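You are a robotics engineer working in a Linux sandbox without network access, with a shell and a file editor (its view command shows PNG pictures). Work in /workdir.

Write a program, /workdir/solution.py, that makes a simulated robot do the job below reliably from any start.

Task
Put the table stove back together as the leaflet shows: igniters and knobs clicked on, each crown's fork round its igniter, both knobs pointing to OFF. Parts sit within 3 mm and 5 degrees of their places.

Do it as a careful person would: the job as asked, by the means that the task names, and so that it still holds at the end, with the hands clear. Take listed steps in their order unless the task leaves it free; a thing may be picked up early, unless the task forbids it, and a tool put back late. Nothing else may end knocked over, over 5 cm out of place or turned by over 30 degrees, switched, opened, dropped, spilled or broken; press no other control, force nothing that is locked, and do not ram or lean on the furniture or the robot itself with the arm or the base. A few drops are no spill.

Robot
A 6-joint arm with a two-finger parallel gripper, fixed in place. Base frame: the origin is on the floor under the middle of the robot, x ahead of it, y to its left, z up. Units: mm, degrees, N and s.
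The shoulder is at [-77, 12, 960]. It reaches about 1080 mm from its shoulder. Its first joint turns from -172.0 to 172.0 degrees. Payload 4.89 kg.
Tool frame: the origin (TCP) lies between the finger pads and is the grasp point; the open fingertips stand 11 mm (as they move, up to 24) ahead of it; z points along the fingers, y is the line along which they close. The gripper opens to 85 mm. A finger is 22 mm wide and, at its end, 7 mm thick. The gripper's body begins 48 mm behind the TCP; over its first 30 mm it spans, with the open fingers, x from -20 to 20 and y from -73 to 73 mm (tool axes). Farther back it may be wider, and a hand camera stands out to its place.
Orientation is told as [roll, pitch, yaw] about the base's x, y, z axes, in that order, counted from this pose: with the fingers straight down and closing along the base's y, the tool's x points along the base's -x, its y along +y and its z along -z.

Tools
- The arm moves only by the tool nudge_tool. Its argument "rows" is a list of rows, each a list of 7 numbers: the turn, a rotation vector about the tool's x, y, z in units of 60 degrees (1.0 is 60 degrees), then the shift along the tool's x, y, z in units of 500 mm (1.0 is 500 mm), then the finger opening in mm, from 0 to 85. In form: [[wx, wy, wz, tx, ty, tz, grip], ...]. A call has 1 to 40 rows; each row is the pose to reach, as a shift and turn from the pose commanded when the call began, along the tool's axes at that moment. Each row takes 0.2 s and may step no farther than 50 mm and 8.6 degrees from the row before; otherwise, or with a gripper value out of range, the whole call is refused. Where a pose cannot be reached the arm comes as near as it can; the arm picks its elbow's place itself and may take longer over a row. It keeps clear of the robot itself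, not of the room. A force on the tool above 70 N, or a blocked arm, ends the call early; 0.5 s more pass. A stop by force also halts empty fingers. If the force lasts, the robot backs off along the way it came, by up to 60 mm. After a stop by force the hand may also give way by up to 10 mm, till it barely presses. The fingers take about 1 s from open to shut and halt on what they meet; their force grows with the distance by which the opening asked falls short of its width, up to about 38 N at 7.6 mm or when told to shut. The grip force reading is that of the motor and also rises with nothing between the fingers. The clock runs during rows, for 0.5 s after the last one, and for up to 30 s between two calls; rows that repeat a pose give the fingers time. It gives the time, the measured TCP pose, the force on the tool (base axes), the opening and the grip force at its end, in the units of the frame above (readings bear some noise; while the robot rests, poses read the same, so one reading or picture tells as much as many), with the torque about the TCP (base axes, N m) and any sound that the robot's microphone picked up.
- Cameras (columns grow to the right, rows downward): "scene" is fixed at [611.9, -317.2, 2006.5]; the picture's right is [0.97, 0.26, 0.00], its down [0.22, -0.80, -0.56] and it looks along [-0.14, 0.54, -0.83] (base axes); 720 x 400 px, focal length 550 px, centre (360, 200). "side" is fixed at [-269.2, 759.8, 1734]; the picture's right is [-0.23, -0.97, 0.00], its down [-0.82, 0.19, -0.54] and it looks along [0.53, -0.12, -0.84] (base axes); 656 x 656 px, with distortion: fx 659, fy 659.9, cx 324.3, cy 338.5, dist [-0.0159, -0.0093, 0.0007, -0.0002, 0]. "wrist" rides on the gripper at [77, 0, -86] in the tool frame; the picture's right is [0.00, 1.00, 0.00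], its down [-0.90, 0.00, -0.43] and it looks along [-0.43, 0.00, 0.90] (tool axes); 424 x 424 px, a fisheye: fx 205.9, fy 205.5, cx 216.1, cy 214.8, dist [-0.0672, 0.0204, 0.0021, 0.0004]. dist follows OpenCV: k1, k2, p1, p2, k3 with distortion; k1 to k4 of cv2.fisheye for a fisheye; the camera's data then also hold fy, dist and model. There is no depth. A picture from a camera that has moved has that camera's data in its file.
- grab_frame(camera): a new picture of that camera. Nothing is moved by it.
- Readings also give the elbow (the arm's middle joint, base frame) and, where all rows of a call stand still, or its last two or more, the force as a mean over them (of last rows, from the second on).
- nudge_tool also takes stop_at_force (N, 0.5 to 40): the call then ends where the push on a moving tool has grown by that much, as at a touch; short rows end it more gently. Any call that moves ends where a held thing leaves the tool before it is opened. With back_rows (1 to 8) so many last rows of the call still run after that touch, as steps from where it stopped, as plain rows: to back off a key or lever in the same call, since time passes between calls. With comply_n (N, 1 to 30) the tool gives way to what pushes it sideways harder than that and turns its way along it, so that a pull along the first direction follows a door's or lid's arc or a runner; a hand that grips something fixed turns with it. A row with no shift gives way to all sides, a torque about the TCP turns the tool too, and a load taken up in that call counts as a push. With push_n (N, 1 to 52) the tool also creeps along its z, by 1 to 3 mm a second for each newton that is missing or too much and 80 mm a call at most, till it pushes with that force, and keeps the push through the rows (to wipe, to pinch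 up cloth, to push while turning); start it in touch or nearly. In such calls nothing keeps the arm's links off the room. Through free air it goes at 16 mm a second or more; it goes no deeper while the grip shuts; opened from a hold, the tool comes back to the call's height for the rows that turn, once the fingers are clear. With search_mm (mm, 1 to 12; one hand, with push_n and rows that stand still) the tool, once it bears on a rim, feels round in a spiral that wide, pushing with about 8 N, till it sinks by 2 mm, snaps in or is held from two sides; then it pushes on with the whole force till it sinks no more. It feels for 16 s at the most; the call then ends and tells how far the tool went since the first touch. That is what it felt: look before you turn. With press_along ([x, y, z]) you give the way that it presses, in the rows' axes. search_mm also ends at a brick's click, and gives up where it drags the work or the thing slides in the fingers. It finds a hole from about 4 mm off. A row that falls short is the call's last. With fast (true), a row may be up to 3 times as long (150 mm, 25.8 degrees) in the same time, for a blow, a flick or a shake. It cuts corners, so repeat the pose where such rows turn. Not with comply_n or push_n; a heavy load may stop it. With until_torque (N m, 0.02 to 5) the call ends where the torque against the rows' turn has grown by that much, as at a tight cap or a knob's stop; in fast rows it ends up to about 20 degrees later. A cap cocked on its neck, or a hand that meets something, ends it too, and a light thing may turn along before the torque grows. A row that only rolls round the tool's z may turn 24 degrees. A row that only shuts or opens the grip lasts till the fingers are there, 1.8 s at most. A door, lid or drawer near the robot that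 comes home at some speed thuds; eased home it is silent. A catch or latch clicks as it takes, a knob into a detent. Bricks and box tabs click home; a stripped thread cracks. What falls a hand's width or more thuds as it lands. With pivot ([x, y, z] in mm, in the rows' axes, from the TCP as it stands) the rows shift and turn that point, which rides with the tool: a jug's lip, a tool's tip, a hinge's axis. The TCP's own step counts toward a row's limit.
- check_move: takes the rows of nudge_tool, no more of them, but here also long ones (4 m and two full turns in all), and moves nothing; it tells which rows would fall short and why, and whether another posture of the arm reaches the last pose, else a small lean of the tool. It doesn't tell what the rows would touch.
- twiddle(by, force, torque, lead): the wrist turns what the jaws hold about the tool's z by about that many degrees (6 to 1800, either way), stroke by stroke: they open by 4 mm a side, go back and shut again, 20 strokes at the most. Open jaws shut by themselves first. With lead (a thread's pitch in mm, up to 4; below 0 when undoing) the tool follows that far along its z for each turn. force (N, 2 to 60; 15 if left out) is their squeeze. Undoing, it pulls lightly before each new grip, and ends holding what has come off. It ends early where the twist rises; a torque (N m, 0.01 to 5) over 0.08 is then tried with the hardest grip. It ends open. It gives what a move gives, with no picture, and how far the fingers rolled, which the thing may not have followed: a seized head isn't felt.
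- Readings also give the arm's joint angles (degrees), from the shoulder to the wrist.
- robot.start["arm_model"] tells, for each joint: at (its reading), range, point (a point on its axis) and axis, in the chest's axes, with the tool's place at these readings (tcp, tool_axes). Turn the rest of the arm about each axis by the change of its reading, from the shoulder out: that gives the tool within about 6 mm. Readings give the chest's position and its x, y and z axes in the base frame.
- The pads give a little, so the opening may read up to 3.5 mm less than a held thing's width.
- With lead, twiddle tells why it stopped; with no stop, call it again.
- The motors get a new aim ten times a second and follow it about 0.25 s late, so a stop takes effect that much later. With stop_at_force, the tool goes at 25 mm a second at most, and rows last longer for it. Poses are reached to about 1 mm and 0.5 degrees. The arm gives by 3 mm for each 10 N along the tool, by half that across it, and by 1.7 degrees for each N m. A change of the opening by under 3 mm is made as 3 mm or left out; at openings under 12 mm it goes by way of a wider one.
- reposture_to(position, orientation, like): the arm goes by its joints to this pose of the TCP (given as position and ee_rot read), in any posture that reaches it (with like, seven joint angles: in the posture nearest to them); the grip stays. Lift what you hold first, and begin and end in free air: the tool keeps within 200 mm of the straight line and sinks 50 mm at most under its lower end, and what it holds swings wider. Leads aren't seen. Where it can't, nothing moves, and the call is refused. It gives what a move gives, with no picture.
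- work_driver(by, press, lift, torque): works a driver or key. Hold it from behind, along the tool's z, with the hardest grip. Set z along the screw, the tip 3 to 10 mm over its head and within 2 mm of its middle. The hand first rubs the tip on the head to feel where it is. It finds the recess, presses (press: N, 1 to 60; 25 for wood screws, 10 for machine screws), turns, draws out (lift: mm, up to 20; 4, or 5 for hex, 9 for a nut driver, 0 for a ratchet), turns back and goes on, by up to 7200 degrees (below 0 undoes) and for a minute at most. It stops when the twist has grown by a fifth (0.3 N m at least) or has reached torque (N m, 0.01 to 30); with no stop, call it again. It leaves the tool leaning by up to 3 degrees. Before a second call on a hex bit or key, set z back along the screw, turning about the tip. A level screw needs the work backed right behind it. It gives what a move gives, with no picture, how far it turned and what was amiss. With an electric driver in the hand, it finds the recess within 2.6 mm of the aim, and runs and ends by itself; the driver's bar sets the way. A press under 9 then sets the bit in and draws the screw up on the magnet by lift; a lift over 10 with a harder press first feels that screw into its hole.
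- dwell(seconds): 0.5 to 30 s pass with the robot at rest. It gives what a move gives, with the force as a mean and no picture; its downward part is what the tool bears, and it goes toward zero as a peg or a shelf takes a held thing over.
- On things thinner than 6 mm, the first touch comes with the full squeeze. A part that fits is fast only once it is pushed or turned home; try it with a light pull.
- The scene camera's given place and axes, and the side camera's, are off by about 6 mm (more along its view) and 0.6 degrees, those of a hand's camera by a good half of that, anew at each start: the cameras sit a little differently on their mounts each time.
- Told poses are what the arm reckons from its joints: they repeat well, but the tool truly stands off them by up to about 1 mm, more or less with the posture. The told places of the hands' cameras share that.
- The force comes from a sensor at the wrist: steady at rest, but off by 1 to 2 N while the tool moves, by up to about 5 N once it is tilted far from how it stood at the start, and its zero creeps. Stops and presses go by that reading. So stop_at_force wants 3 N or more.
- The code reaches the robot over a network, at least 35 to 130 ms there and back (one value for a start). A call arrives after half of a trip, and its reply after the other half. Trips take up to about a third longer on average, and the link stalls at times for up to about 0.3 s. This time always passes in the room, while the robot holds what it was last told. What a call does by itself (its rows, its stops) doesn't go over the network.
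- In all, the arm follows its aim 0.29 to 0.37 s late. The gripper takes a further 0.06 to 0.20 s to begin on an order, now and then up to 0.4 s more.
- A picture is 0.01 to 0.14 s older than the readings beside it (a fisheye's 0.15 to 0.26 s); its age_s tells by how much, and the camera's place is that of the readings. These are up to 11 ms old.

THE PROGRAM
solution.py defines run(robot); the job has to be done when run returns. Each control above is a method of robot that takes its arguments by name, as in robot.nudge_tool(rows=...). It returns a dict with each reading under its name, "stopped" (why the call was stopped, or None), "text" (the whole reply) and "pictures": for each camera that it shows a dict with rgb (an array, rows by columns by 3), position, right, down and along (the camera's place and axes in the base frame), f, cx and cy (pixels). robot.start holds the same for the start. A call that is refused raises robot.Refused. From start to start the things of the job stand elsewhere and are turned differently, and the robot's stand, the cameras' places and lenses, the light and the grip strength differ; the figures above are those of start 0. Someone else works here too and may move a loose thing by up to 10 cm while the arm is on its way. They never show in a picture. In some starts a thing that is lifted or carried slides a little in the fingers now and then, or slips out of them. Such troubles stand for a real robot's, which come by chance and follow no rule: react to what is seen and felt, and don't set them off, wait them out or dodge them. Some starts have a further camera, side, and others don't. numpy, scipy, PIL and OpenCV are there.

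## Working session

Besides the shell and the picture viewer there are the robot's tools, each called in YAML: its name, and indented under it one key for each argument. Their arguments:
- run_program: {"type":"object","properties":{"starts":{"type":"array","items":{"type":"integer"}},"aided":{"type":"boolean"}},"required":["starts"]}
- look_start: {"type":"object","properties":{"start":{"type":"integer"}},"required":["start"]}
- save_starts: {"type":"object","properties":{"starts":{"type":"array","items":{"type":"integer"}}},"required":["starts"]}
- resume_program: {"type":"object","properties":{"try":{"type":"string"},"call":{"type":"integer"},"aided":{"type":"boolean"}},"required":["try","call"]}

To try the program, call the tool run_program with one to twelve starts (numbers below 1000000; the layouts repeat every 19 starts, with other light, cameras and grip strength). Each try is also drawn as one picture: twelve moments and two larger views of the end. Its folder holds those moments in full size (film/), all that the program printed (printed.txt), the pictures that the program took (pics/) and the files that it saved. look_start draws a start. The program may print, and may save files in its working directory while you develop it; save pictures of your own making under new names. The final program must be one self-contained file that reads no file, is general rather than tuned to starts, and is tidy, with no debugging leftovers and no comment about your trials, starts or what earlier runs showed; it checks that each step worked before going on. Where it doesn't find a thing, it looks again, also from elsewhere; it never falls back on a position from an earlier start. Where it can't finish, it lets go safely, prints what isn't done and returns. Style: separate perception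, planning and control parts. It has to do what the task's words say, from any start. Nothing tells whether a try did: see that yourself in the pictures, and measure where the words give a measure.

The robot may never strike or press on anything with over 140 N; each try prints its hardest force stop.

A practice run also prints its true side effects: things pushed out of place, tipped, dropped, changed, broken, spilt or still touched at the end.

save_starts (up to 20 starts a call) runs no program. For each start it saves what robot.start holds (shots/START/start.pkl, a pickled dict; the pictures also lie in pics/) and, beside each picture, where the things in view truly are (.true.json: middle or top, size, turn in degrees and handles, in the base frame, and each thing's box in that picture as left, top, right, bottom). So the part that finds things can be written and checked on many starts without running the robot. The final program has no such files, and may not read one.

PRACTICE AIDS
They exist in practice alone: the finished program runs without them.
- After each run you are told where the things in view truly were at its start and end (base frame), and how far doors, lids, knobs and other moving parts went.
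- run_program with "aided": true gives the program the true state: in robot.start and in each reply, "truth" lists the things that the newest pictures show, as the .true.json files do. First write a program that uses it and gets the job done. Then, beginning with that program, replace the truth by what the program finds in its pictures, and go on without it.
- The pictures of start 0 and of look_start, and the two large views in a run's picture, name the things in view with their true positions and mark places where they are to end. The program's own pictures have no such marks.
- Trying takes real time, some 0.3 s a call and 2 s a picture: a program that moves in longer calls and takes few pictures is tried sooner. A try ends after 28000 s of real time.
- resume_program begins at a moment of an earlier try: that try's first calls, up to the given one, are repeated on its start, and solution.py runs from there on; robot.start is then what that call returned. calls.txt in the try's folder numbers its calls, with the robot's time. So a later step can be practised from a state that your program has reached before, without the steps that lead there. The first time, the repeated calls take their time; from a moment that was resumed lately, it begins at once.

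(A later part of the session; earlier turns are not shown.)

```bash
cd /workdir && cat src/30_vision.py src/33_room.py
```

```text
# ======================================================================================
# Perception: pictures, and fitting models to their edges
# ======================================================================================

NOMINAL_MOUNT = frame([77, 0, -86], [-0.431, 0, 0.902], [0, 1, 0])

Edges = namedtuple("Edges", "points tangents sides shades")
Fit = namedtuple("Fit", "pose support closure")


def sample(image, pixels):
    pixels = (pixels if pixels.ndim > 2 else pixels[None]).astype(np.float32)
    return cv2.remap(image, pixels[..., 0], pixels[..., 1], cv2.INTER_LINEAR)


def yellowness(colours):
    return (colours[..., 0] + colours[..., 1] - 2 * colours[..., 2]) / (colours.sum(-1) + 20)


class View:
    """A picture with its lens and its place; tool and opening are given for the hand's camera."""

    def __init__(self, picture, tool=None, opening=None, mount=NOMINAL_MOUNT):
        self.focal = np.array([picture["f"], picture.get("fy", picture["f"])])
        self.centre = np.array([picture["cx"], picture["cy"]])
        self.fisheye = picture.get("model") == "fisheye"
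        self.dist = np.asarray(picture.get("dist", np.zeros(5)), float)
        self.tool = tool
        self.pose = frame(picture["position"], picture["along"], picture["right"]) if tool is None else tool @ mount
        self.image = cv2.GaussianBlur(np.asarray(picture["rgb"], np.float32), (0, 0), 0.7)
        self.slopes = [cv2.Sobel(self.image, cv2.CV_32F, 1 - axis, axis, scale=1 / 8) for axis in (0, 1)]
        self.clear = self.clear_area(opening)
        self.steepness = np.sqrt((self.slopes[0] ** 2 + self.slopes[1] ** 2).mean(2))
        self.grain = max(float(np.median(self.steepness[self.clear > 0])), 0.4)

    @property
    def eye(self):
        return self.pose[:3, 3]

    def pixels(self, points, pose=None):
        local = apply(inverse(self.pose if pose is None else pose), points)
        radial = np.hypot(local[..., 0], local[..., 1]) + 1e-9
        angle, k = np.arctan2(radial, local[..., 2]), self.dist
        if self.fisheye:
            radius = angle * np.polyval([*k[3::-1], 1], angle ** 2)
        else:
            radius = np.tan(np.minimum(angle, 1.1))
            radius = radius * np.polyval([k[4], k[1], k[0], 1], np.minimum(radius, 1) ** 2)
        return local[..., :2] * (radius / radial)[..., None] * self.focal + self.centre

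    def clear_area(self, opening):
        """One where the picture shows the room, nought at its border and on the gripper."""
        rows, columns = np.indices(self.image.shape[:2])
        clear = np.zeros(rows.shape, np.float32)
        clear[4:-4, 4:-4] = 1
        if self.fisheye:
            clear[np.hypot(columns - self.centre[0], rows - self.centre[1]) > self.focal[0]] = 0
        if self.tool is not None:
            for solid in hand_solids(round(opening))[2:]:
                points = np.vstack([line[0] for line in solid.lines(3)])
                outline = cv2.convexHull(np.round(self.pixels(apply(self.tool, points))).astype(np.int32))
                cv2.fillConvexPoly(clear, outline, 0)
        return cv2.erode(clear, np.ones((5, 5)))

    def read(self, image, points):
        return sample(image, self.pixels(points))[0]

    def shows(self, points):
        return self.read(self.clear, points) > 0.99

    def pixel_size(self, pose):
        return np.linalg.norm(pose[:3, 3] - self.eye) / self.focal[0]


def edges_from(eye, solids, spacing):
    """The edge points of the solids that can be seen from the eye.

    sides tells on which side of an outline the thing lies (1 or -1); it is 0 on inner edges.
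    """
    points, tangents, shades = [], [], []
    for solid in solids:
        for line in solid.edges(apply(inverse(solid.pose), eye), solid.spacing or spacing):
            points.append(apply(solid.pose, line[0]))
            tangents.append(line[1] @ solid.pose[:3, :3].T)
            shades += [solid.shade] * len(line[0])
    points, tangents, shades = np.vstack(points), np.vstack(tangents), np.array(shades)
    sight = unit(eye - points)
    across = np.cross(tangents, sight)
    step = 0.4 * unit(across)
    hidden = [blocked(solids, points + side * step + 1.5 * sight, sight) for side in (1, -1)]
    solid = [blocked(solids, points + side * step - 200 * sight, sight) for side in (1, -1)]
    sides = solid[0].astype(int) - solid[1]
    seen = ~(hidden[0] & hidden[1]) & (np.linalg.norm(across, axis=1) > 0.25)
    return Edges(points[seen], tangents[seen], sides[seen], shades[seen])


def visible_edges(model, pose, view, covers=()):
    """The model's edges worth seeking in a view; covers are (model, pose) of things in the way."""
    eye = apply(inverse(pose), view.eye)
    edges = edges_from(eye, model.solids, max(1.5, np.linalg.norm(eye) / 100))
    world = apply(pose, edges.points)
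    keep = view.shows(world)
    if model.shade == BLACK:
        keep &= (edges.sides != 0) | (edges.shades == WHITE)
    sight = unit(view.eye - world)
    for cover, cover_pose in covers:
        back = inverse(cover_pose)
        for side in (-2, 2):
            beside = world + side * unit(np.cross(edges.tangents @ pose[:3, :3].T, sight)) + 3 * sight
            keep &= ~blocked(cover.solids, apply(back, beside), sight @ back[:3, :3].T)
    return Edges(*(field[keep] for field in edges))


def seek_edges(edges, pose, view, reach):
    """For each edge point the best step in the picture within reach (px): place, normal, weight."""
    pixels = view.pixels(apply(pose, edges.points))
    along = unit(view.pixels(apply(pose, edges.points + 0.1 * edges.tangents)) - pixels)
    normals = along[:, ::-1] * [-1, 1]
    offsets = np.arange(-reach - 0.5, reach + 0.51, 0.5)
    places = pixels[:, None] + offsets[None, :, None] * normals[:, None]
    gx, gy = (sample(slope, places) for slope in view.slopes)
    across = gx * normals[:, None, :1] + gy * normals[:, None, 1:]
    energy, total = (across ** 2).mean(2), (gx ** 2 + gy ** 2).mean(2)
    strength = np.sqrt(energy) / view.grain
    quality = strength * (energy / (total + 1e-9)) ** 2
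    dark_side = np.where(edges.shades == BLACK, edges.sides, 0)[:, None]
    quality = quality * (dark_side * across.sum(2) <= 0)
    inner = strength[:, 1:-1]
    merit = ((inner >= strength[:, :-2]) & (inner > strength[:, 2:])) * quality[:, 1:-1]
    merit = merit / (merit + 6) * np.exp(-0.5 * (offsets[1:-1] / reach) ** 2)
    rows, best = np.arange(len(pixels)), merit.argmax(1) + 1
    before, peak, after = (strength[rows, best + step] for step in (-1, 0, 1))
    offset = offsets[best] + 0.25 * np.clip((before - after) / (before - 2 * peak + after - 1e-9), -1, 1)
    weight = (merit.max(1) > 0) * quality[rows, best] ** 2 / (quality[rows, best] ** 2 + 9)
    return pixels + offset[:, None] * normals, normals, weight


def fit(model, guess, views, spread, reaches=(5, 3, 2, 1.5), covers=(), mount_spread=None, pivot=None):
    """Moves the model from the guess till its edges lie on those of the views.

    spread: how far the guess may be off along and about the axes of the pivot, or else of the model.
    With mount_spread the place of the camera on the hand is fitted too, and the views are moved.
    The support tells for each view what share of the edges is found (nan if none is in view),
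    the closure the same for the side of the thing on which the fewest are found.
    """
    spreads = np.r_[spread, mount_spread if mount_spread is not None else []]
    places = [view.pose for view in views]
    state = np.zeros(len(spreads))
    pivot = guess if pivot is None else pivot
    offside = inverse(pivot) @ guess

    def poses(values):
        return pivot @ twist(values[:6]) @ offside, twist(values[6:]) if len(values) > 6 else np.eye(4)

    def misses(values):
        pose, moved = poses(values)
        return np.concatenate([((views[i].pixels(apply(pose, seen[i].points), places[i] @ moved) - at) * normal).sum(1)
                               for i, (at, normal, _) in found.items()])

    for index, reach in enumerate(reaches):
        pose, moved = poses(state)
        if index % 2 == 0:
            seen = [visible_edges(model, pose, view, covers) for view in views]
        found = {i: seek_edges(edges, pose, views[i], reach) for i, edges in enumerate(seen) if len(edges.points) > 7}
        if not found:
            return Fit(pose, np.full(len(views), np.nan), 0.0)
        miss = misses(state)
        slopes = np.column_stack([misses(state + 0.01 * axis) - miss for axis in np.eye(len(state))]) / 0.01
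        trust = np.concatenate([weight for _, _, weight in found.values()])
        step = np.zeros(len(state))
        for softness in np.array([1.2, 0.8, 0.6, 0.5, 0.5]) * reach:
            weights = trust / (1 + ((miss + slopes @ step) / softness) ** 2) ** 2
            normal = slopes.T @ (slopes * weights[:, None]) + np.diag(spreads ** -2.0)
            step = -np.linalg.solve(normal, slopes.T @ (weights * miss) + state / spreads ** 2)
        state = state + step
        for view, place in zip(views, places):
            view.pose = place @ poses(state)[1]
    agreement = trust / (1 + (misses(state) / 0.9) ** 4)
    support = np.full(len(views), np.nan)
    counts = np.cumsum([len(seen[i].points) for i in found])
    support[list(found)] = [share.mean() for share in np.split(agreement, counts[:-1])]
    pose, sides = poses(state)[0], []
    for i in found:
        across = np.cross(seen[i].tangents, unit(apply(inverse(pose), views[i].eye) - seen[i].points))
        outward = across * np.sign(np.sum(across * (seen[i].points - [0, 0, model.height / 2]), 1))[:, None]
        outward = outward @ pose[:3, :3].T
        ahead = heading(pose[:3, 2] if is_lying(pose) else pose[:3, 0])
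        sides += list(np.round((np.degrees(np.arctan2(outward[:, 1], outward[:, 0])) - ahead) / 90).astype(int) % 4)
    return Fit(pose, support, min(agreement[np.equal(sides, side)].mean() for side in set(sides)))


# ======================================================================================
# Perception: what is known of the room
# ======================================================================================

Sighting = namedtuple("Sighting", "model pose score")
Hold = namedtuple("Hold", "model pose width")

# Scores at which a sighting is believed at once, where nothing better is found, and where the hand
# has just left the part.
SURE, LIKELY, FAINT = 0.42, 0.3, 0.17

# Scores of things that weren't seen, but left somewhere by the hand.
PLACED, DROPPED = 1.0, 0.9


def ranked(sightings):
    return sorted(sightings, key=lambda sighting: -sighting.score)


def middle_of(sighting):
    return sighting.model.middle(sighting.pose)


def apart(a, b):
    """The level distance between the middles of two sightings."""
    return float(np.linalg.norm((middle_of(a) - middle_of(b))[:2]))


def is_same(a, b):
    return a.model is b.model and apart(a, b) < 15


def distinct(sightings, distance):
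    """The sightings from the best down, without those that repeat a better one."""
    kept = []
    for sighting in ranked(sightings):
        if not any(apart(sighting, other) < distance and abs(tilt_of(sighting.pose) - tilt_of(other.pose)) < 30
                   for other in kept):
            kept.append(sighting)
    return kept


def overlaps(sighting, other):
    """Whether two sightings are at one place, as seen from above."""
    if apart(sighting, other) > 0.8 * max(sighting.model.radius, other.model.radius, 12) + 5:
        return False
    if sighting.model.radius < 20 and other.model.is_large:
        return distance_to(other.model.solids, apply(inverse(other.pose), [middle_of(sighting)]))[0] < 14
    return True


class Room:
    """The poses of the things that stay, and the likely places of the loose parts.

    While the room is upset, the part that is being fitted may lie any way up and on top of others.
    """

    def __init__(self, shoulder):
        self.shoulder = shoulder
        self.stove = self.mats = self.leaflet = None
        self.loose, self.fitted, self.clicked = [], [], set()
        self.misses, self.unreachable = [], []
        self.upset = False

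    @property
    def top(self):
        return USUAL_STOVE_TOP if self.stove is None else self.stove[2, 3]

    @property
    def table(self):
        return self.top - STOVE_HEIGHT

    def azimuth(self, point):
        return heading(np.asarray(point)[:2] - self.shoulder[:2])

    def row_frame(self):
        """A frame on the stove's top with x away from the robot and y along the row of stove and mats."""
        if self.mats is not None:
            return raised(self.mats, STOVE_HEIGHT)
        azimuth = self.azimuth(self.stove[:3, 3])
        return shift(*self.stove[:3, 3]) @ turn(z=azimuth + wrap(heading(self.stove[:3, 0]) - azimuth, 90))

    def seat(self, job):
        return Sighting(job.model, self.stove @ job.seat, PLACED)

    def unfitted(self):
        return [job for job in JOBS if job not in self.fitted]

    def covers(self):
        """The things that stay where they are and can hide others, as (model, pose); the stove first."""
        fixed = [(STOVE, self.stove), (LEAFLET, self.leaflet)] + [self.seat(job)[:2] for job in self.fitted]
        return [(model, pose) for model, pose in fixed if pose is not None]

    def things(self, but=None):
        """All that may be in the hand's way."""
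        if self.stove is None:
            return []
        return self.covers() + [other[:2] for other in self.loose if but is None or not is_same(other, but)]

    def hints(self, model):
        return ranked(sighting for sighting in self.loose if sighting.model is model)

    def is_well_known(self, hint):
        """Whether a hint is good, and among the best few of its kind, of which only so many are loose."""
        better = sum(other.score > hint.score for other in self.hints(hint.model))
        return hint.score > 0.5 and better < sum(job.model is hint.model for job in self.unfitted())

    def neighbours(self, sighting):
        """The fitted parts and the well known loose ones of other kinds that are near a sighting."""
        def is_near(other):
            return apart(sighting, other) < sighting.model.radius + other.model.radius + 15

        return list(filter(is_near, map(self.seat, self.fitted))) + [
            other for other in self.loose
            if other.model is not sighting.model and is_near(other) and self.is_well_known(other)]

    def forget(self, sighting):
        self.loose = [other for other in self.loose if not is_same(other, sighting)]

    def note(self, sighting):
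        """Enters a sighting in place of the weaker ones that it contradicts."""
        self.forget(sighting)
        self.loose = [other for other in self.loose if not overlaps(sighting, other) or self.is_well_known(other)]
        self.loose.append(sighting)

    def note_fall(self, model, point):
        """Enters a part as lying, any way up, somewhere near the spot under the point."""
        floor = self.top if self.is_over_stove(point) else self.table + MAT_HEIGHT
        self.loose.append(Sighting(model, shift(*point[:2], floor), DROPPED))
        self.upset = True

    def note_sound(self, sound, point):
        """A snap means that the part nearest to the point has clicked on, a pop that it has sprung off."""
        jobs = self.clicked if sound == "pop" else [job for job in JOBS if job.clicks]
        nearest = set(sorted(jobs, key=lambda job: np.linalg.norm(self.seat(job).pose[:2, 3] - point[:2]))[:1])
        self.clicked = self.clicked - nearest if sound == "pop" else self.clicked | nearest

    def is_unclicked(self, job):
        return job.clicks and job not in self.clicked

    def note_unreachable(self, sighting):
        self.forget(sighting)
        self.unreachable.append(sighting)

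    def missed_grasps(self, sighting):
        """The poses in which the hand has failed to take the part where it is."""
        return [tool for other, tool in self.misses
                if is_same(other, sighting) and is_lying(other.pose) == is_lying(sighting.pose)]

    def is_over_stove(self, point, margin=0):
        return (np.abs(apply(inverse(self.stove), point)[:2]) < STOVE_HALF + margin).all()

    def is_on_table(self, sighting):
        """Whether a sighting is near enough to the stove to be one of its parts, and not behind the leaflet."""
        if self.leaflet is not None:
            depth, side, _ = apply(inverse(self.leaflet), middle_of(sighting))
            if depth > 0 and abs(side) < LEAFLET_HALF_WIDTH:
                return False
        x, y, _ = apply(inverse(self.row_frame()), middle_of(sighting))
        return -270 < x < 420 and abs(y) < 640

    def is_seated(self, job, sighting):
        step = untwist(inverse(self.seat(job).pose) @ sighting.pose)
        turned = abs(wrap(step[5], job.model.symmetry)) if job.model.symmetry else 0
        play = 2.1 if job.model is RING else 2.8
        return np.linalg.norm(step[:3]) < play and max(tilt_of(sighting.pose), turned) < 4.5

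    def floors_under(self, model, pose):
        """The heights of the level faces on which a part may be resting or leaning."""
        sighting, points = Sighting(model, pose, 0), apply(pose, model.hull)
        bearers = [other[:2] for other in self.neighbours(sighting)
                   if tilt_of(other.pose) < 10 and other.model is not IGNITER]
        bearers += [(STOVE, self.stove)] if self.is_over_stove(model.middle(pose), model.radius) else []
        bearers += [] if self.mats is None else [(MATS, self.mats)]
        heights = np.full(len(points), self.table)
        for bearer, place in bearers:
            for solid in bearer.solids:
                local = apply(inverse(place @ solid.pose), points) * [1, 1, 0] + solid.top * UP
                heights = np.where(solid.distance(local) < 2, np.maximum(heights, place[2, 3] + solid.top), heights)
        floors = set(np.round(heights, 1))
        floors |= {self.table + MAT_HEIGHT} if self.mats is None and heights.min() < self.top - 10 else set()
        floors |= {self.seat(job).pose[2, 3] for job in JOBS if is_same(self.seat(job), sighting)}
        return np.array(sorted(floors))

    def plausibility(self, sighting):
        """From 0 to 1: how well a sighting goes with what else is known."""
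        core, others = apply(sighting.pose, sighting.model.core), self.neighbours(sighting)
        depths = [distance_to(model.solids, apply(inverse(pose), core))
                  for model, pose in [(STOVE, self.stove)] + [other[:2] for other in others]]
        buried = np.mean(np.min(depths, 0) < -0.5)
        twins = [other for other in others if is_same(sighting, other) and (sighting.pose - other.pose)[2, 3] < 8]
        if twins or not self.is_on_table(sighting):
            return 0.0
        doubts = (any(overlaps(sighting, other) for other in others) + len(self.missed_grasps(sighting))
                  + 2 * sum(is_same(sighting, other) for other in self.unreachable))
        return ramp(buried, 0.45, 0.2) * 0.85 ** doubts
```

```bash
cd /workdir && cat src/35_search.py
```

```text
# ======================================================================================
# Perception: finding things
# ======================================================================================


@lru_cache(maxsize=None)
def outline_from_above(model, index):
    """Points and inward normals of the edges by which a resting thing is spotted."""
    rest = (model.rests + model.spills)[index]
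    edges = edges_from(apply(inverse(rest.pose), 3000 * UP), model.solids, 1.5)
    points, tangents = apply(rest.pose, edges.points), edges.tangents @ rest.pose[:3, :3].T
    keep = (np.abs(points[:, 2] - rest.face) < 7) & (np.abs(tangents[:, 2]) < 0.9)
    if model.shade in (BLACK, WHITE, BRASS):
        keep &= edges.sides != 0
    normals = unit(np.cross(tangents, UP)) * np.where(edges.sides < 0, -1, 1)[:, None]
    return points[keep], normals[keep]


class Overhead:
    """A view laid out flat at one height, to spot outlines in."""

    def __init__(self, view, centre, radius, level, cell):
        self.eye, self.level, self.cell = view.eye, level, cell
        self.corner = np.asarray(centre[:2]) - radius
        x, y = np.meshgrid(*(corner + np.arange(0, 2 * radius, cell) for corner in self.corner))
        pixels = view.pixels(np.dstack([x, y, level + 0 * x]))
        image, clear = sample(view.image, pixels), sample(view.clear, pixels) > 0.99
        clear = cv2.erode(clear.astype(np.float32), np.ones((3, 3)))
        colours, yellow = self.slope(np.log(image + 15)), self.slope(yellowness(image))
        grey = colours.mean(2)
        fields = {BLACK: -grey / np.hypot(abs(grey), 0.06), WHITE: grey / np.hypot(abs(grey), 0.015),
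                  BRASS: yellow / np.hypot(abs(yellow), 0.04),
                  None: (colours ** 2).mean(2) / ((abs(colours) ** 2).mean(2) + 0.02 ** 2)}
        self.fields = {shade: cv2.GaussianBlur(self.planes(field * clear), (0, 0), 0.6)
                       for shade, field in fields.items()}

    @staticmethod
    def slope(image):
        return cv2.Sobel(image, cv2.CV_32F, 1, 0, scale=1 / 8) + 1j * cv2.Sobel(image, cv2.CV_32F, 0, 1, scale=1 / 8)

    @staticmethod
    def planes(field):
        return np.dstack([field.real, field.imag]).astype(np.float32)

    def matches(self, model, index, count):
        """The poses at which a rest of the model suits the edges best."""
        rest, signed = (model.rests + model.spills)[index], model.shade in (BLACK, WHITE, BRASS)
        field = self.fields[model.shade if signed else None]
        points, normals = outline_from_above(model, index)
        scale = 1 / (1 - rest.face / (self.eye[2] - self.level))
        half = int(np.hypot(*points[:, :2].T).max() * scale / self.cell) + 2
        field = cv2.copyMakeBorder(field, half, half, half, half, cv2.BORDER_CONSTANT)
        scores = []
        for angle in rest.turns:
            spin = np.exp(1j * np.radians(angle))
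            places = (points[:, 0] + 1j * points[:, 1]) * spin * scale / self.cell + half * (1 + 1j)
            template = np.zeros((2 * half + 1,) * 2, complex)
            np.add.at(template, (np.round(places.imag).astype(int), np.round(places.real).astype(int)),
                      ((normals[:, 0] + 1j * normals[:, 1]) * spin) ** (1 if signed else 2) / len(points))
            scores.append(cv2.matchTemplate(field, self.planes(template), cv2.TM_CCORR))
        best, turns = np.max(scores, 0), np.argmax(scores, 0)
        found = []
        for _ in range(count):
            _, score, _, (column, row) = cv2.minMaxLoc(best)
            if score < 0.2:
                break
            cv2.circle(best, (column, row), max(4, half // 2), 0, -1)
            place = self.eye[:2] + (self.corner + self.cell * np.array([column, row]) - self.eye[:2]) / scale
            found.append((score, shift(*place, self.level) @ turn(z=rest.turns[turns[row, column]]) @ rest.pose))
        return found


def outline(model, pose, view, spacing):
    """Points on a thing's outline in a view, and the way outward from each."""
    eye = apply(inverse(pose), view.eye)
    edges = edges_from(eye, model.solids, spacing)
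    outward = -edges.sides[:, None] * unit(np.cross(edges.tangents, eye - edges.points))
    return apply(pose, edges.points[edges.sides != 0]), outward[edges.sides != 0] @ pose[:3, :3].T


def unhidden(model, pose, view, covers):
    """The share of a thing that none of the covers hides."""
    points = apply(pose, model.core)
    hidden = [blocked(cover.solids, apply(inverse(place), points), unit(view.eye - points) @ place[:3, :3])
              for cover, place in covers]
    return 1 - np.any(hidden, 0).mean()


def shade_merit(model, pose, view):
    """From 0 to 1: how well the colours on a black or brass thing and round it suit its model."""
    if model.shade not in (BLACK, BRASS):
        return 1.0

    def colours_at(points):
        return view.read(view.image, points)[view.shows(points)]

    def colours_on(shade):
        return colours_at(np.vstack([apply(pose @ solid.pose, solid.core())
                                     for solid in model.solids if solid.shade == shade]))

    points, outward = outline(model, pose, view, 4)
    own, around = colours_on(model.shade), colours_at(points + 3 * view.pixel_size(pose) * outward)
    if not len(own) or not len(around):
        return 0.0
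    if model.shade == BRASS:
        return ramp(np.median(yellowness(own)), 0.05, 0.17)
    brightness = np.median(own.sum(1)) + 1
    darkness = ramp(brightness / (np.median(around.sum(1)) + 1), 0.9, 0.6)
    mark = colours_on(WHITE) if model is KNOB else []
    return darkness * (ramp(np.median(mark.sum(1)) / brightness, -1, 2.2) if len(mark) else 1)


def white_merit(model, pose, view):
    """How much a place looks like a small white thing: alone, bright, and with a faint shadow round it."""
    (points, outward), pixel = outline(model, pose, view, 2.5), view.pixel_size(pose)
    shown = view.shows(points + 2 * pixel * outward)
    if shown.mean() < 0.5:
        return 0.0

    def ring(image, margin):
        return view.read(image, (points + margin * outward)[shown])

    inside, near, far = (np.log(ring(view.image, margin).mean(1) + 10) for margin in (-4, 1.2 * pixel + 0.5, 9))
    clutter = np.percentile([ring(view.steepness, 3 * pixel + margin) for margin in (0, 3, 6, 9)], 92)
    alone = max(-0.3, np.log((np.median(ring(view.steepness, 0)) + view.grain) / (clutter + view.grain)))
    return 0.4 * alone + 0.2 * np.tanh((inside - near) / 0.12).mean() + 0.3 * np.tanh((far - near) / 0.04).mean()


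def fork_turn(crown, views):
    """A crown's pose turned to where its prongs show best, as two bright ridges, and whether they show clearly."""
    (body, *prongs), angles = crown.model.solids, np.arange(0, 360, 2)
    lines = np.add.outer([(prong.low[0] + prong.high[0]) / 2 for prong in prongs],
                         1j * np.linspace(-body.radius - 1, prongs[0].low[1] + 1.5, 8))
    places = np.array([np.multiply.outer(np.exp(1j * np.radians(angles)), lines + side) for side in (-4, 0, 4)])
    points = np.column_stack([places.real.ravel(), places.imag.ravel(), np.full(places.size, prongs[0].top - 0.5)])
    world, ridges = apply(crown.pose, points), 0
    for view in views:
        seen = view.shows(world) & ~body.blocks(points, unit(apply(inverse(crown.pose), view.eye) - points))
        left, middle, right = np.log(view.read(view.image, world).mean(1) + 10).reshape(places.shape)
        ridge = np.tanh((middle - (left + right) / 2 - abs(left - right) / 4) / 0.08)
        ridges += (ridge * seen.reshape(places.shape).all(0)).mean(-1)
    clarity = ridges.min(1)
    return crown.pose @ turn(z=angles[clarity.argmax()]), clarity.max() > 0.28 * np.sqrt(len(views))


def sight(model, guess, views, spread, reaches, covers=(), pivot=None, handicap=0.0):
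    """Fits the model and scores the fit from 0 to 1; the handicap is taken off the share of edges found."""
    result = fit(model, guess, views, spread, reaches, covers, pivot=pivot)
    if np.isnan(result.support).all():
        return Sighting(model, guess, 0.0)
    shown = np.array([view.shows(apply(result.pose, model.hull)).mean() for view in views])
    weights = shown / max(shown.sum(), 0.7)
    edges = 0.6 * weights @ np.nan_to_num(result.support) + 0.4 * result.closure - handicap
    if model.shade == WHITE:
        weights = weights * [unhidden(model, result.pose, view, covers) for view in views]
        looks = weights @ [white_merit(model, result.pose, view) for view in views] / max(weights.sum(), 0.6)
        score = np.tanh(max(0, 0.6 * edges + looks - 0.05))
    else:
        score = edges * max(shade_merit(model, result.pose, view) for view in views)
    return Sighting(model, result.pose, score * ramp(shown.max(), 0.3, 0.7))


def proposals(model, overheads, count, room=None):
    """Rough sightings in views laid out flat; spills are among them once something has fallen."""
    ways = len(model.rests) + (len(model.spills) if room and room.upset else 0)
    return distinct((Sighting(model, pose, score) for overhead in overheads for index in range(ways)
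                     for score, pose in overhead.matches(model, index, count)), 4 * overheads[0].cell)


def levels(room):
    """The heights at which parts are sought, each with a test of the places where there is a floor so high."""
    burners = apply(room.stove, [(burner.x, BURNER_Y, 0) for burner in BURNERS])
    found = [(room.table + MAT_HEIGHT / 2, lambda point: not room.is_over_stove(point)), (room.top, room.is_over_stove)]
    return found + [(room.top + height, lambda point: np.linalg.norm((burners - point)[:, :2], axis=1).min() < 60)
                    for height in (16, 36) if room.upset]


class Inspection:
    """Finds the pose of a resting part in close views."""

    def __init__(self, model, views, room):
        self.model, self.views, self.room, self.covers = model, views, room, room.covers()

    def weighed(self, sighting):
        return sighting._replace(score=sighting.score * self.room.plausibility(sighting))

    def flat(self, pose, floor, reaches):
        guess = self.model.settled(pose, floor)
        return self.weighed(sight(self.model, guess, self.views, [3, 3, 0.4, 0.1, 0.1, 8], reaches, self.covers,
                                  shift(*self.model.middle(guess))))

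    def free(self, pose, reaches):
        """Any pose; it scores less than a flat one, and less still if it could hardly rest so."""
        floors = self.room.floors_under(self.model, pose)
        model, pose, score = sight(self.model, pose, self.views, [4, 4, 4, 8, 8, 8], reaches, self.covers,
                                   handicap=0.06 if len(floors) > 1 else 0.12)
        astray = max(floors[0] - model.lowest(pose), model.lowest(pose) - floors[-1])
        if astray > 4:
            score *= 0.8 * ramp(astray, 20, 6)
        if model is IGNITER and not is_lying(pose):
            score *= 0.7
        return self.weighed(Sighting(model, raised(pose, np.clip(floors[0] - model.lowest(pose), 0, 3)), score))

    def on_best_floor(self, pose, reaches):
        floors = self.room.floors_under(self.model, pose)
        gaps = np.abs(floors - self.model.lowest(pose))
        return ranked(self.flat(pose, floor, reaches) for floor in floors[gaps < gaps.min() + 9])[0]

    def turns(self, pose, step):
        return [pose @ spin for spin in spins(step if self.model.symmetry == 360 else 360)]

    def tipped(self, pose, angles, step):
        """The pose tipped about the part's middle by each of the angles, to all sides."""
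        middle = shift(z=self.model.height / 2)
        return [pose @ middle @ spin @ turn(x=angle) @ inverse(middle @ spin)
                for angle, spin in product(angles, spins(step))]

    def polished(self, pose):
        return ranked([self.on_best_floor(pose, (3, 2, 1.5, 1.5)), self.free(pose, (4, 3, 2, 1.5))])[0]

    def refined(self, pose):
        """The pose set right by the views; a round thing isn't spun about its axis, and none is turned over."""
        better = self.polished(pose).pose
        if angle_between(better[:3, 2], pose[:3, 2]) > 30:
            better = self.free(pose, (4, 3, 2, 1.5)).pose
        return better if self.model.symmetry else frame(better[:3, 3], better[:3, 2], pose[:3, 0])

    def tumbled(self, sighting):
        """Sightings of the part any way up, round about the middle of a rough one."""
        model = self.model
        floor = np.r_[middle_of(sighting)[:2], model.lowest(sighting.pose)]
        angles = (7, 14, 22, 32, 45) if model.is_large else range(40, 161, 24)
        start = sighting.pose if model.is_large else np.eye(4)
        rough = ranked(self.free(model.resting_at(guess, floor), (8, 6, 4)) for pose in self.turns(start, 90)
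                       for guess in self.tipped(pose, angles, 30))
        return ranked(self.free(pose, (5, 3, 2)) for one in rough[:5] for pose in self.turns(one.pose, 20))

    def best(self, guesses):
        """The best sighting that can be reached from any of the guessed poses."""
        reaches = (4, 3, 2, 2) if self.model is IGNITER else (8, 6, 4, 3, 2)
        rough = distinct((self.on_best_floor(pose, reaches) for pose in guesses), 4)[:4]
        flat = distinct((self.on_best_floor(pose, (3, 2)) for sighting in rough
                         for pose in self.turns(sighting.pose, 15)), 4)
        tilted = ranked(self.free(guess, (6, 4, 3)) for sighting in flat
                        for pose in self.turns(sighting.pose, 24 if sighting is flat[0] else 120)
                        for guess in [pose] + self.tipped(pose, () if self.model.is_large else (18,), 60))
        best = ranked(self.polished(sighting.pose) for sighting in flat[:2] + tilted[:4])[0]
        if self.room.upset and 0.1 < best.score < 0.5:
            best = ranked([best] + [self.polished(sighting.pose) for sighting in self.tumbled(best)[:3]])[0]
        return self.with_fork(best) if self.model in CROWNS and tilt_of(best.pose) < 45 else best

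    def with_fork(self, crown):
        """The crown turned by its fork; it stays in doubt unless that shows clearly."""
        pose, clear = fork_turn(crown, self.views)
        turned = self.polished(pose)
        score = max(crown.score, turned.score)
        return turned._replace(score=score if clear else min(score, (SURE + LIKELY) / 2))

    def is_mistaken(self, sighting):
        """Whether a weak sighting is better explained by a part that looks alike."""
        alike = {job.model for job in JOBS if job.model is not self.model and job.model.shade == self.model.shade
                 and 0.5 < job.model.radius / self.model.radius < 2}
        return 0.2 < sighting.score < 0.6 and any(
            Inspection(model, self.views, self.room).best([sighting.pose, shift(*sighting.pose[:3, 3])]).score
            > sighting.score + 0.05 for model in alike)

    def near(self, hint, radius):
        """The best sighting within the radius of a hint."""
        guesses = [hint]
        for level, has_floor in levels(self.room):
            overheads = [Overhead(view, middle_of(hint), radius + self.model.radius, level, 1.2) for view in self.views]
            guesses += ranked(self.weighed(guess) for guess in proposals(self.model, overheads, 4, self.room)
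                              if has_floor(middle_of(guess)))[:8]
        if self.model is IGNITER and hint.score == PLACED and is_lying(hint.pose):
            guesses = [guess for guess in guesses if is_lying(guess.pose)]
        sighting = self.best([guess.pose for guess in guesses if guess.score > 0])
        return sighting._replace(score=0.0) if self.is_mistaken(sighting) else sighting

    def on_seat(self, job):
        """The part as it lies on its seat; it counts as level and rightly turned unless clearly seen not to be."""
        seat = self.room.seat(job).pose
        guesses = self.turns(seat, 180) if job.model is KNOB else [seat]
        flat = ranked(self.flat(guess, seat[2, 3], (3, 2, 1.5, 1.5)) for guess in guesses)[0]
        free = self.free(flat.pose, (4, 3, 2, 1.5))
        sighting = free if free.score > flat.score + 0.1 else flat
        if job.model in CROWNS:
            turned, clear = fork_turn(sighting, self.views)
            if clear and gap(turned, sighting.pose)[1] > 7:
                return sighting._replace(pose=turned)
        return sighting


def spot_parts(wanted, views, room, level, has_floor):
    """Likely places of the wanted models in views from high above, with spare guesses.

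    Things that are easily told come first, and the others aren't sought where these or known ones lie.
    """
    overheads = [Overhead(view, view.eye, 1.05 * (view.eye[2] - level), level, 2.0) for view in views]
    known = [room.seat(job) for job in room.fitted] + list(filter(room.is_well_known, room.loose))
    taken, found = [] if room.upset else known, []
    for model in sorted(set(wanted), key=lambda model: (-model.radius, model.name)):
        sightings = []
        for guess in proposals(model, overheads, 10 if model is IGNITER else 3, room):
            middle = middle_of(guess)
            if not has_floor(middle) or any(overlaps(guess, other) for other in taken) or len(sightings) > 40:
                continue
            near = sorted((view for view in views if view.shows([middle])[0]),
                          key=lambda view: np.linalg.norm(view.eye - middle))[:3]
            shade = max((shade_merit(model, guess.pose, view) for view in near), default=0)
            if shade > 0.3 and room.plausibility(guess) > 0:
                sighting = sight(model, guess.pose, near, [4, 4, 4, 7, 7, 7], (4, 3, 2, 1.5), room.covers())
                sightings.append(sighting._replace(score=(2 * sighting.score + shade * guess.score) / 3))
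        own = []
        for sighting in ranked(sightings):
            if sighting.score > 0.25 and not any(overlaps(sighting, other) for other in own):
                own.append(sighting)
        taken += [sighting for sighting in own[:wanted.count(model)] if sighting.score > 0.4]
        found += own[:wanted.count(model) + 3]
    return found


def spot_mats(views, row, stove):
    """The pose of the two mats, which are sought to both sides of the stove, or None."""
    fits = [fit(MATS, row @ turn(z=yaw) @ shift(x, y, -STOVE_HEIGHT), views, [8, 8, 0.5, 0.05, 0.05, 2],
                (6, 4, 3, 2, 1.5), [(STOVE, stove)])
            for yaw, x, y in product(range(-10, 11, 5), (-14, 0, 14), (-14, 0, 14))]
    support, pose = max(((np.nansum(result.support) / max(np.isfinite(result.support).sum(), 3), result.pose)
                         for result in fits), key=lambda pair: pair[0])
    return frame(np.r_[pose[:2, 3], stove[2, 3] - STOVE_HEIGHT], UP, pose[:3, 0]) if support > 0.39 else None


def spot_leaflet(views, row, stove):
    """The pose of the leaflet, which is sought beyond the stove, or None."""
    for yaw, x, y in product((0, 14, -14, 28, -28), (270, 230, 310), (-60, 0, -120, 60, 120)):
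        result = fit(LEAFLET, row @ shift(x, y, -STOVE_HEIGHT) @ turn(z=yaw), views, [30, 40, 1, 0.1, 0.1, 6],
                     (12, 8, 5, 3, 2), [(STOVE, stove)])
        if np.nansum(result.support) > 0.62 * max(np.isfinite(result.support).sum(), 2):
            return result.pose
    return None


def stove_guesses(views):
    """Poses of the stove that pictures from afar suggest, the likeliest first."""
    overheads = [Overhead(view, [400, 200], 800, USUAL_STOVE_TOP, 4.0) for view in views]
    return [guess.pose for guess in distinct(proposals(STOVE, overheads, 2), 100)]


def spot_stove(view, covers=()):
    """The stove's pose in a view from above it, or None."""
    for level in USUAL_STOVE_TOP + np.array([0, -25, 25]):
        guesses = proposals(STOVE, [Overhead(view, view.eye, 400, level, 3.0)], 2)
        fits = [fit(STOVE, guess.pose @ turn(z=angle), [view], [20, 20, 10, 1, 1, 5], (8, 5, 3, 2), covers)
                for guess in guesses for angle in (0, 180)]
        good = [result for result in fits if result.support[0] > 0.45]
        if good:
            return max(good, key=lambda result: result.support[0]).pose
    return None


def calibrate(stove, views):
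    """The stove's exact pose and the camera's place on the hand, or None if the views disagree."""
    result = fit(STOVE, stove, views, [10, 10, 10, 0.3, 0.3, 3], (10, 8, 6, 4, 3, 2, 1.5, 1.5),
                 mount_spread=[4, 4, 6, 0.6, 0.6, 0.6])
    if not (result.support > 0.4).all():
        return None
    level = shift(*result.pose[:3, 3]) @ turn(z=heading(result.pose[:3, 0]))
    return level, inverse(views[0].tool) @ views[0].pose


def shifts_in_hand(model):
    """The ways in which a part may have moved between the pads: the twist, its spread, and a handicap if it is rare."""
    if model.is_large:
        spread, swivels = [1.5, 0.7, 1, 1, 2, 1.5], (0, 3.5, -3.5, 7, -7) if model is RING else (0,)
        return [([0, 0, 0, 0, 0, swivel], spread, 0) for swivel in swivels] + [
            ([x, 0, z, 0, swing, swivel], spread, 0.15) for swivel in swivels[:3] for swing in (0, -8, 8, -16, 16)
            for x, z in ((0, 0), (0, 4), (-4, 0), (4, 0))]
    spread = [0.6, 0.6, 3, 0.7, 0.7, 0.2]
    ways = [([0, 0, z, 0, 0, 0], spread, 0) for z in (0, 3, 6)]
    if model in (IGNITER, TUBE):
        ways += [([0, 0, z, 0, swing, 0], spread, 0.1) for swing in (-9, -6, -3, 3, 6, 9) for z in (0, 3)]
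    if model in CROWNS:
        ways += [([0, 0, 0, 0, swing, swivel], [0.6, 0.6, 2, 0.7, 2, 1.5], 0.06)
                 for swing in (0, -7, 7, -14, 14) for swivel in (0, -5, 5, -10, 10)]
    return ways


def spot_held(hold, view):
    """The held part's pose in the hand, where it may have slid down, swung or swivelled between the pads."""
    model, closing, pose = hold.model, view.tool[:3, 1], view.tool @ hold.pose
    if model in CROWNS:
        turned, clear = fork_turn(Sighting(model, pose, PLACED), [view])
        pose = turned if clear and gap(turned, pose)[1] > 12 else pose
    down = unit(closing[2] * closing - UP)
    pads = frame(apply(view.tool, [0, 0, tip_length(hold.width) - 5]), down, np.cross(closing, down))
    in_pads = inverse(pads) @ pose
    fits = [(fit(model, pads @ twist(step) @ in_pads, [view], spread, (5, 4, 3, 2, 1.5), pivot=pads), handicap)
            for step, spread, handicap in shifts_in_hand(model)]
    best, _ = max(fits, key=lambda pair: np.nan_to_num(pair[0].support[0]) - pair[1])
    distance, angle = gap(pads, best.pose @ inverse(in_pads))
    moved = model.is_large or distance > 1.8 or angle > 3
    return inverse(view.tool) @ (best.pose if best.support[0] > 0.25 and moved else pose)


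def socket_darkness(pose, view):
    """How much darker than its rim the middle of the igniter's end is that faces the camera."""
    eye = apply(inverse(pose), view.eye)
    end, across = IGNITER.height * (eye[2] > IGNITER.height / 2), unit(np.cross(eye, UP))
    places = np.array([x * across + (end + z) * UP for x in np.arange(-3, 3.1, 0.5) for z in np.arange(-4, 4.1, 0.5)])
    left, middle, right = (view.read(view.image, apply(pose, places + side * across)).sum(1) + 1
                           for side in (-3.8, 0, 3.8))
    return float((1 - middle / np.minimum(left, right)).max())
```

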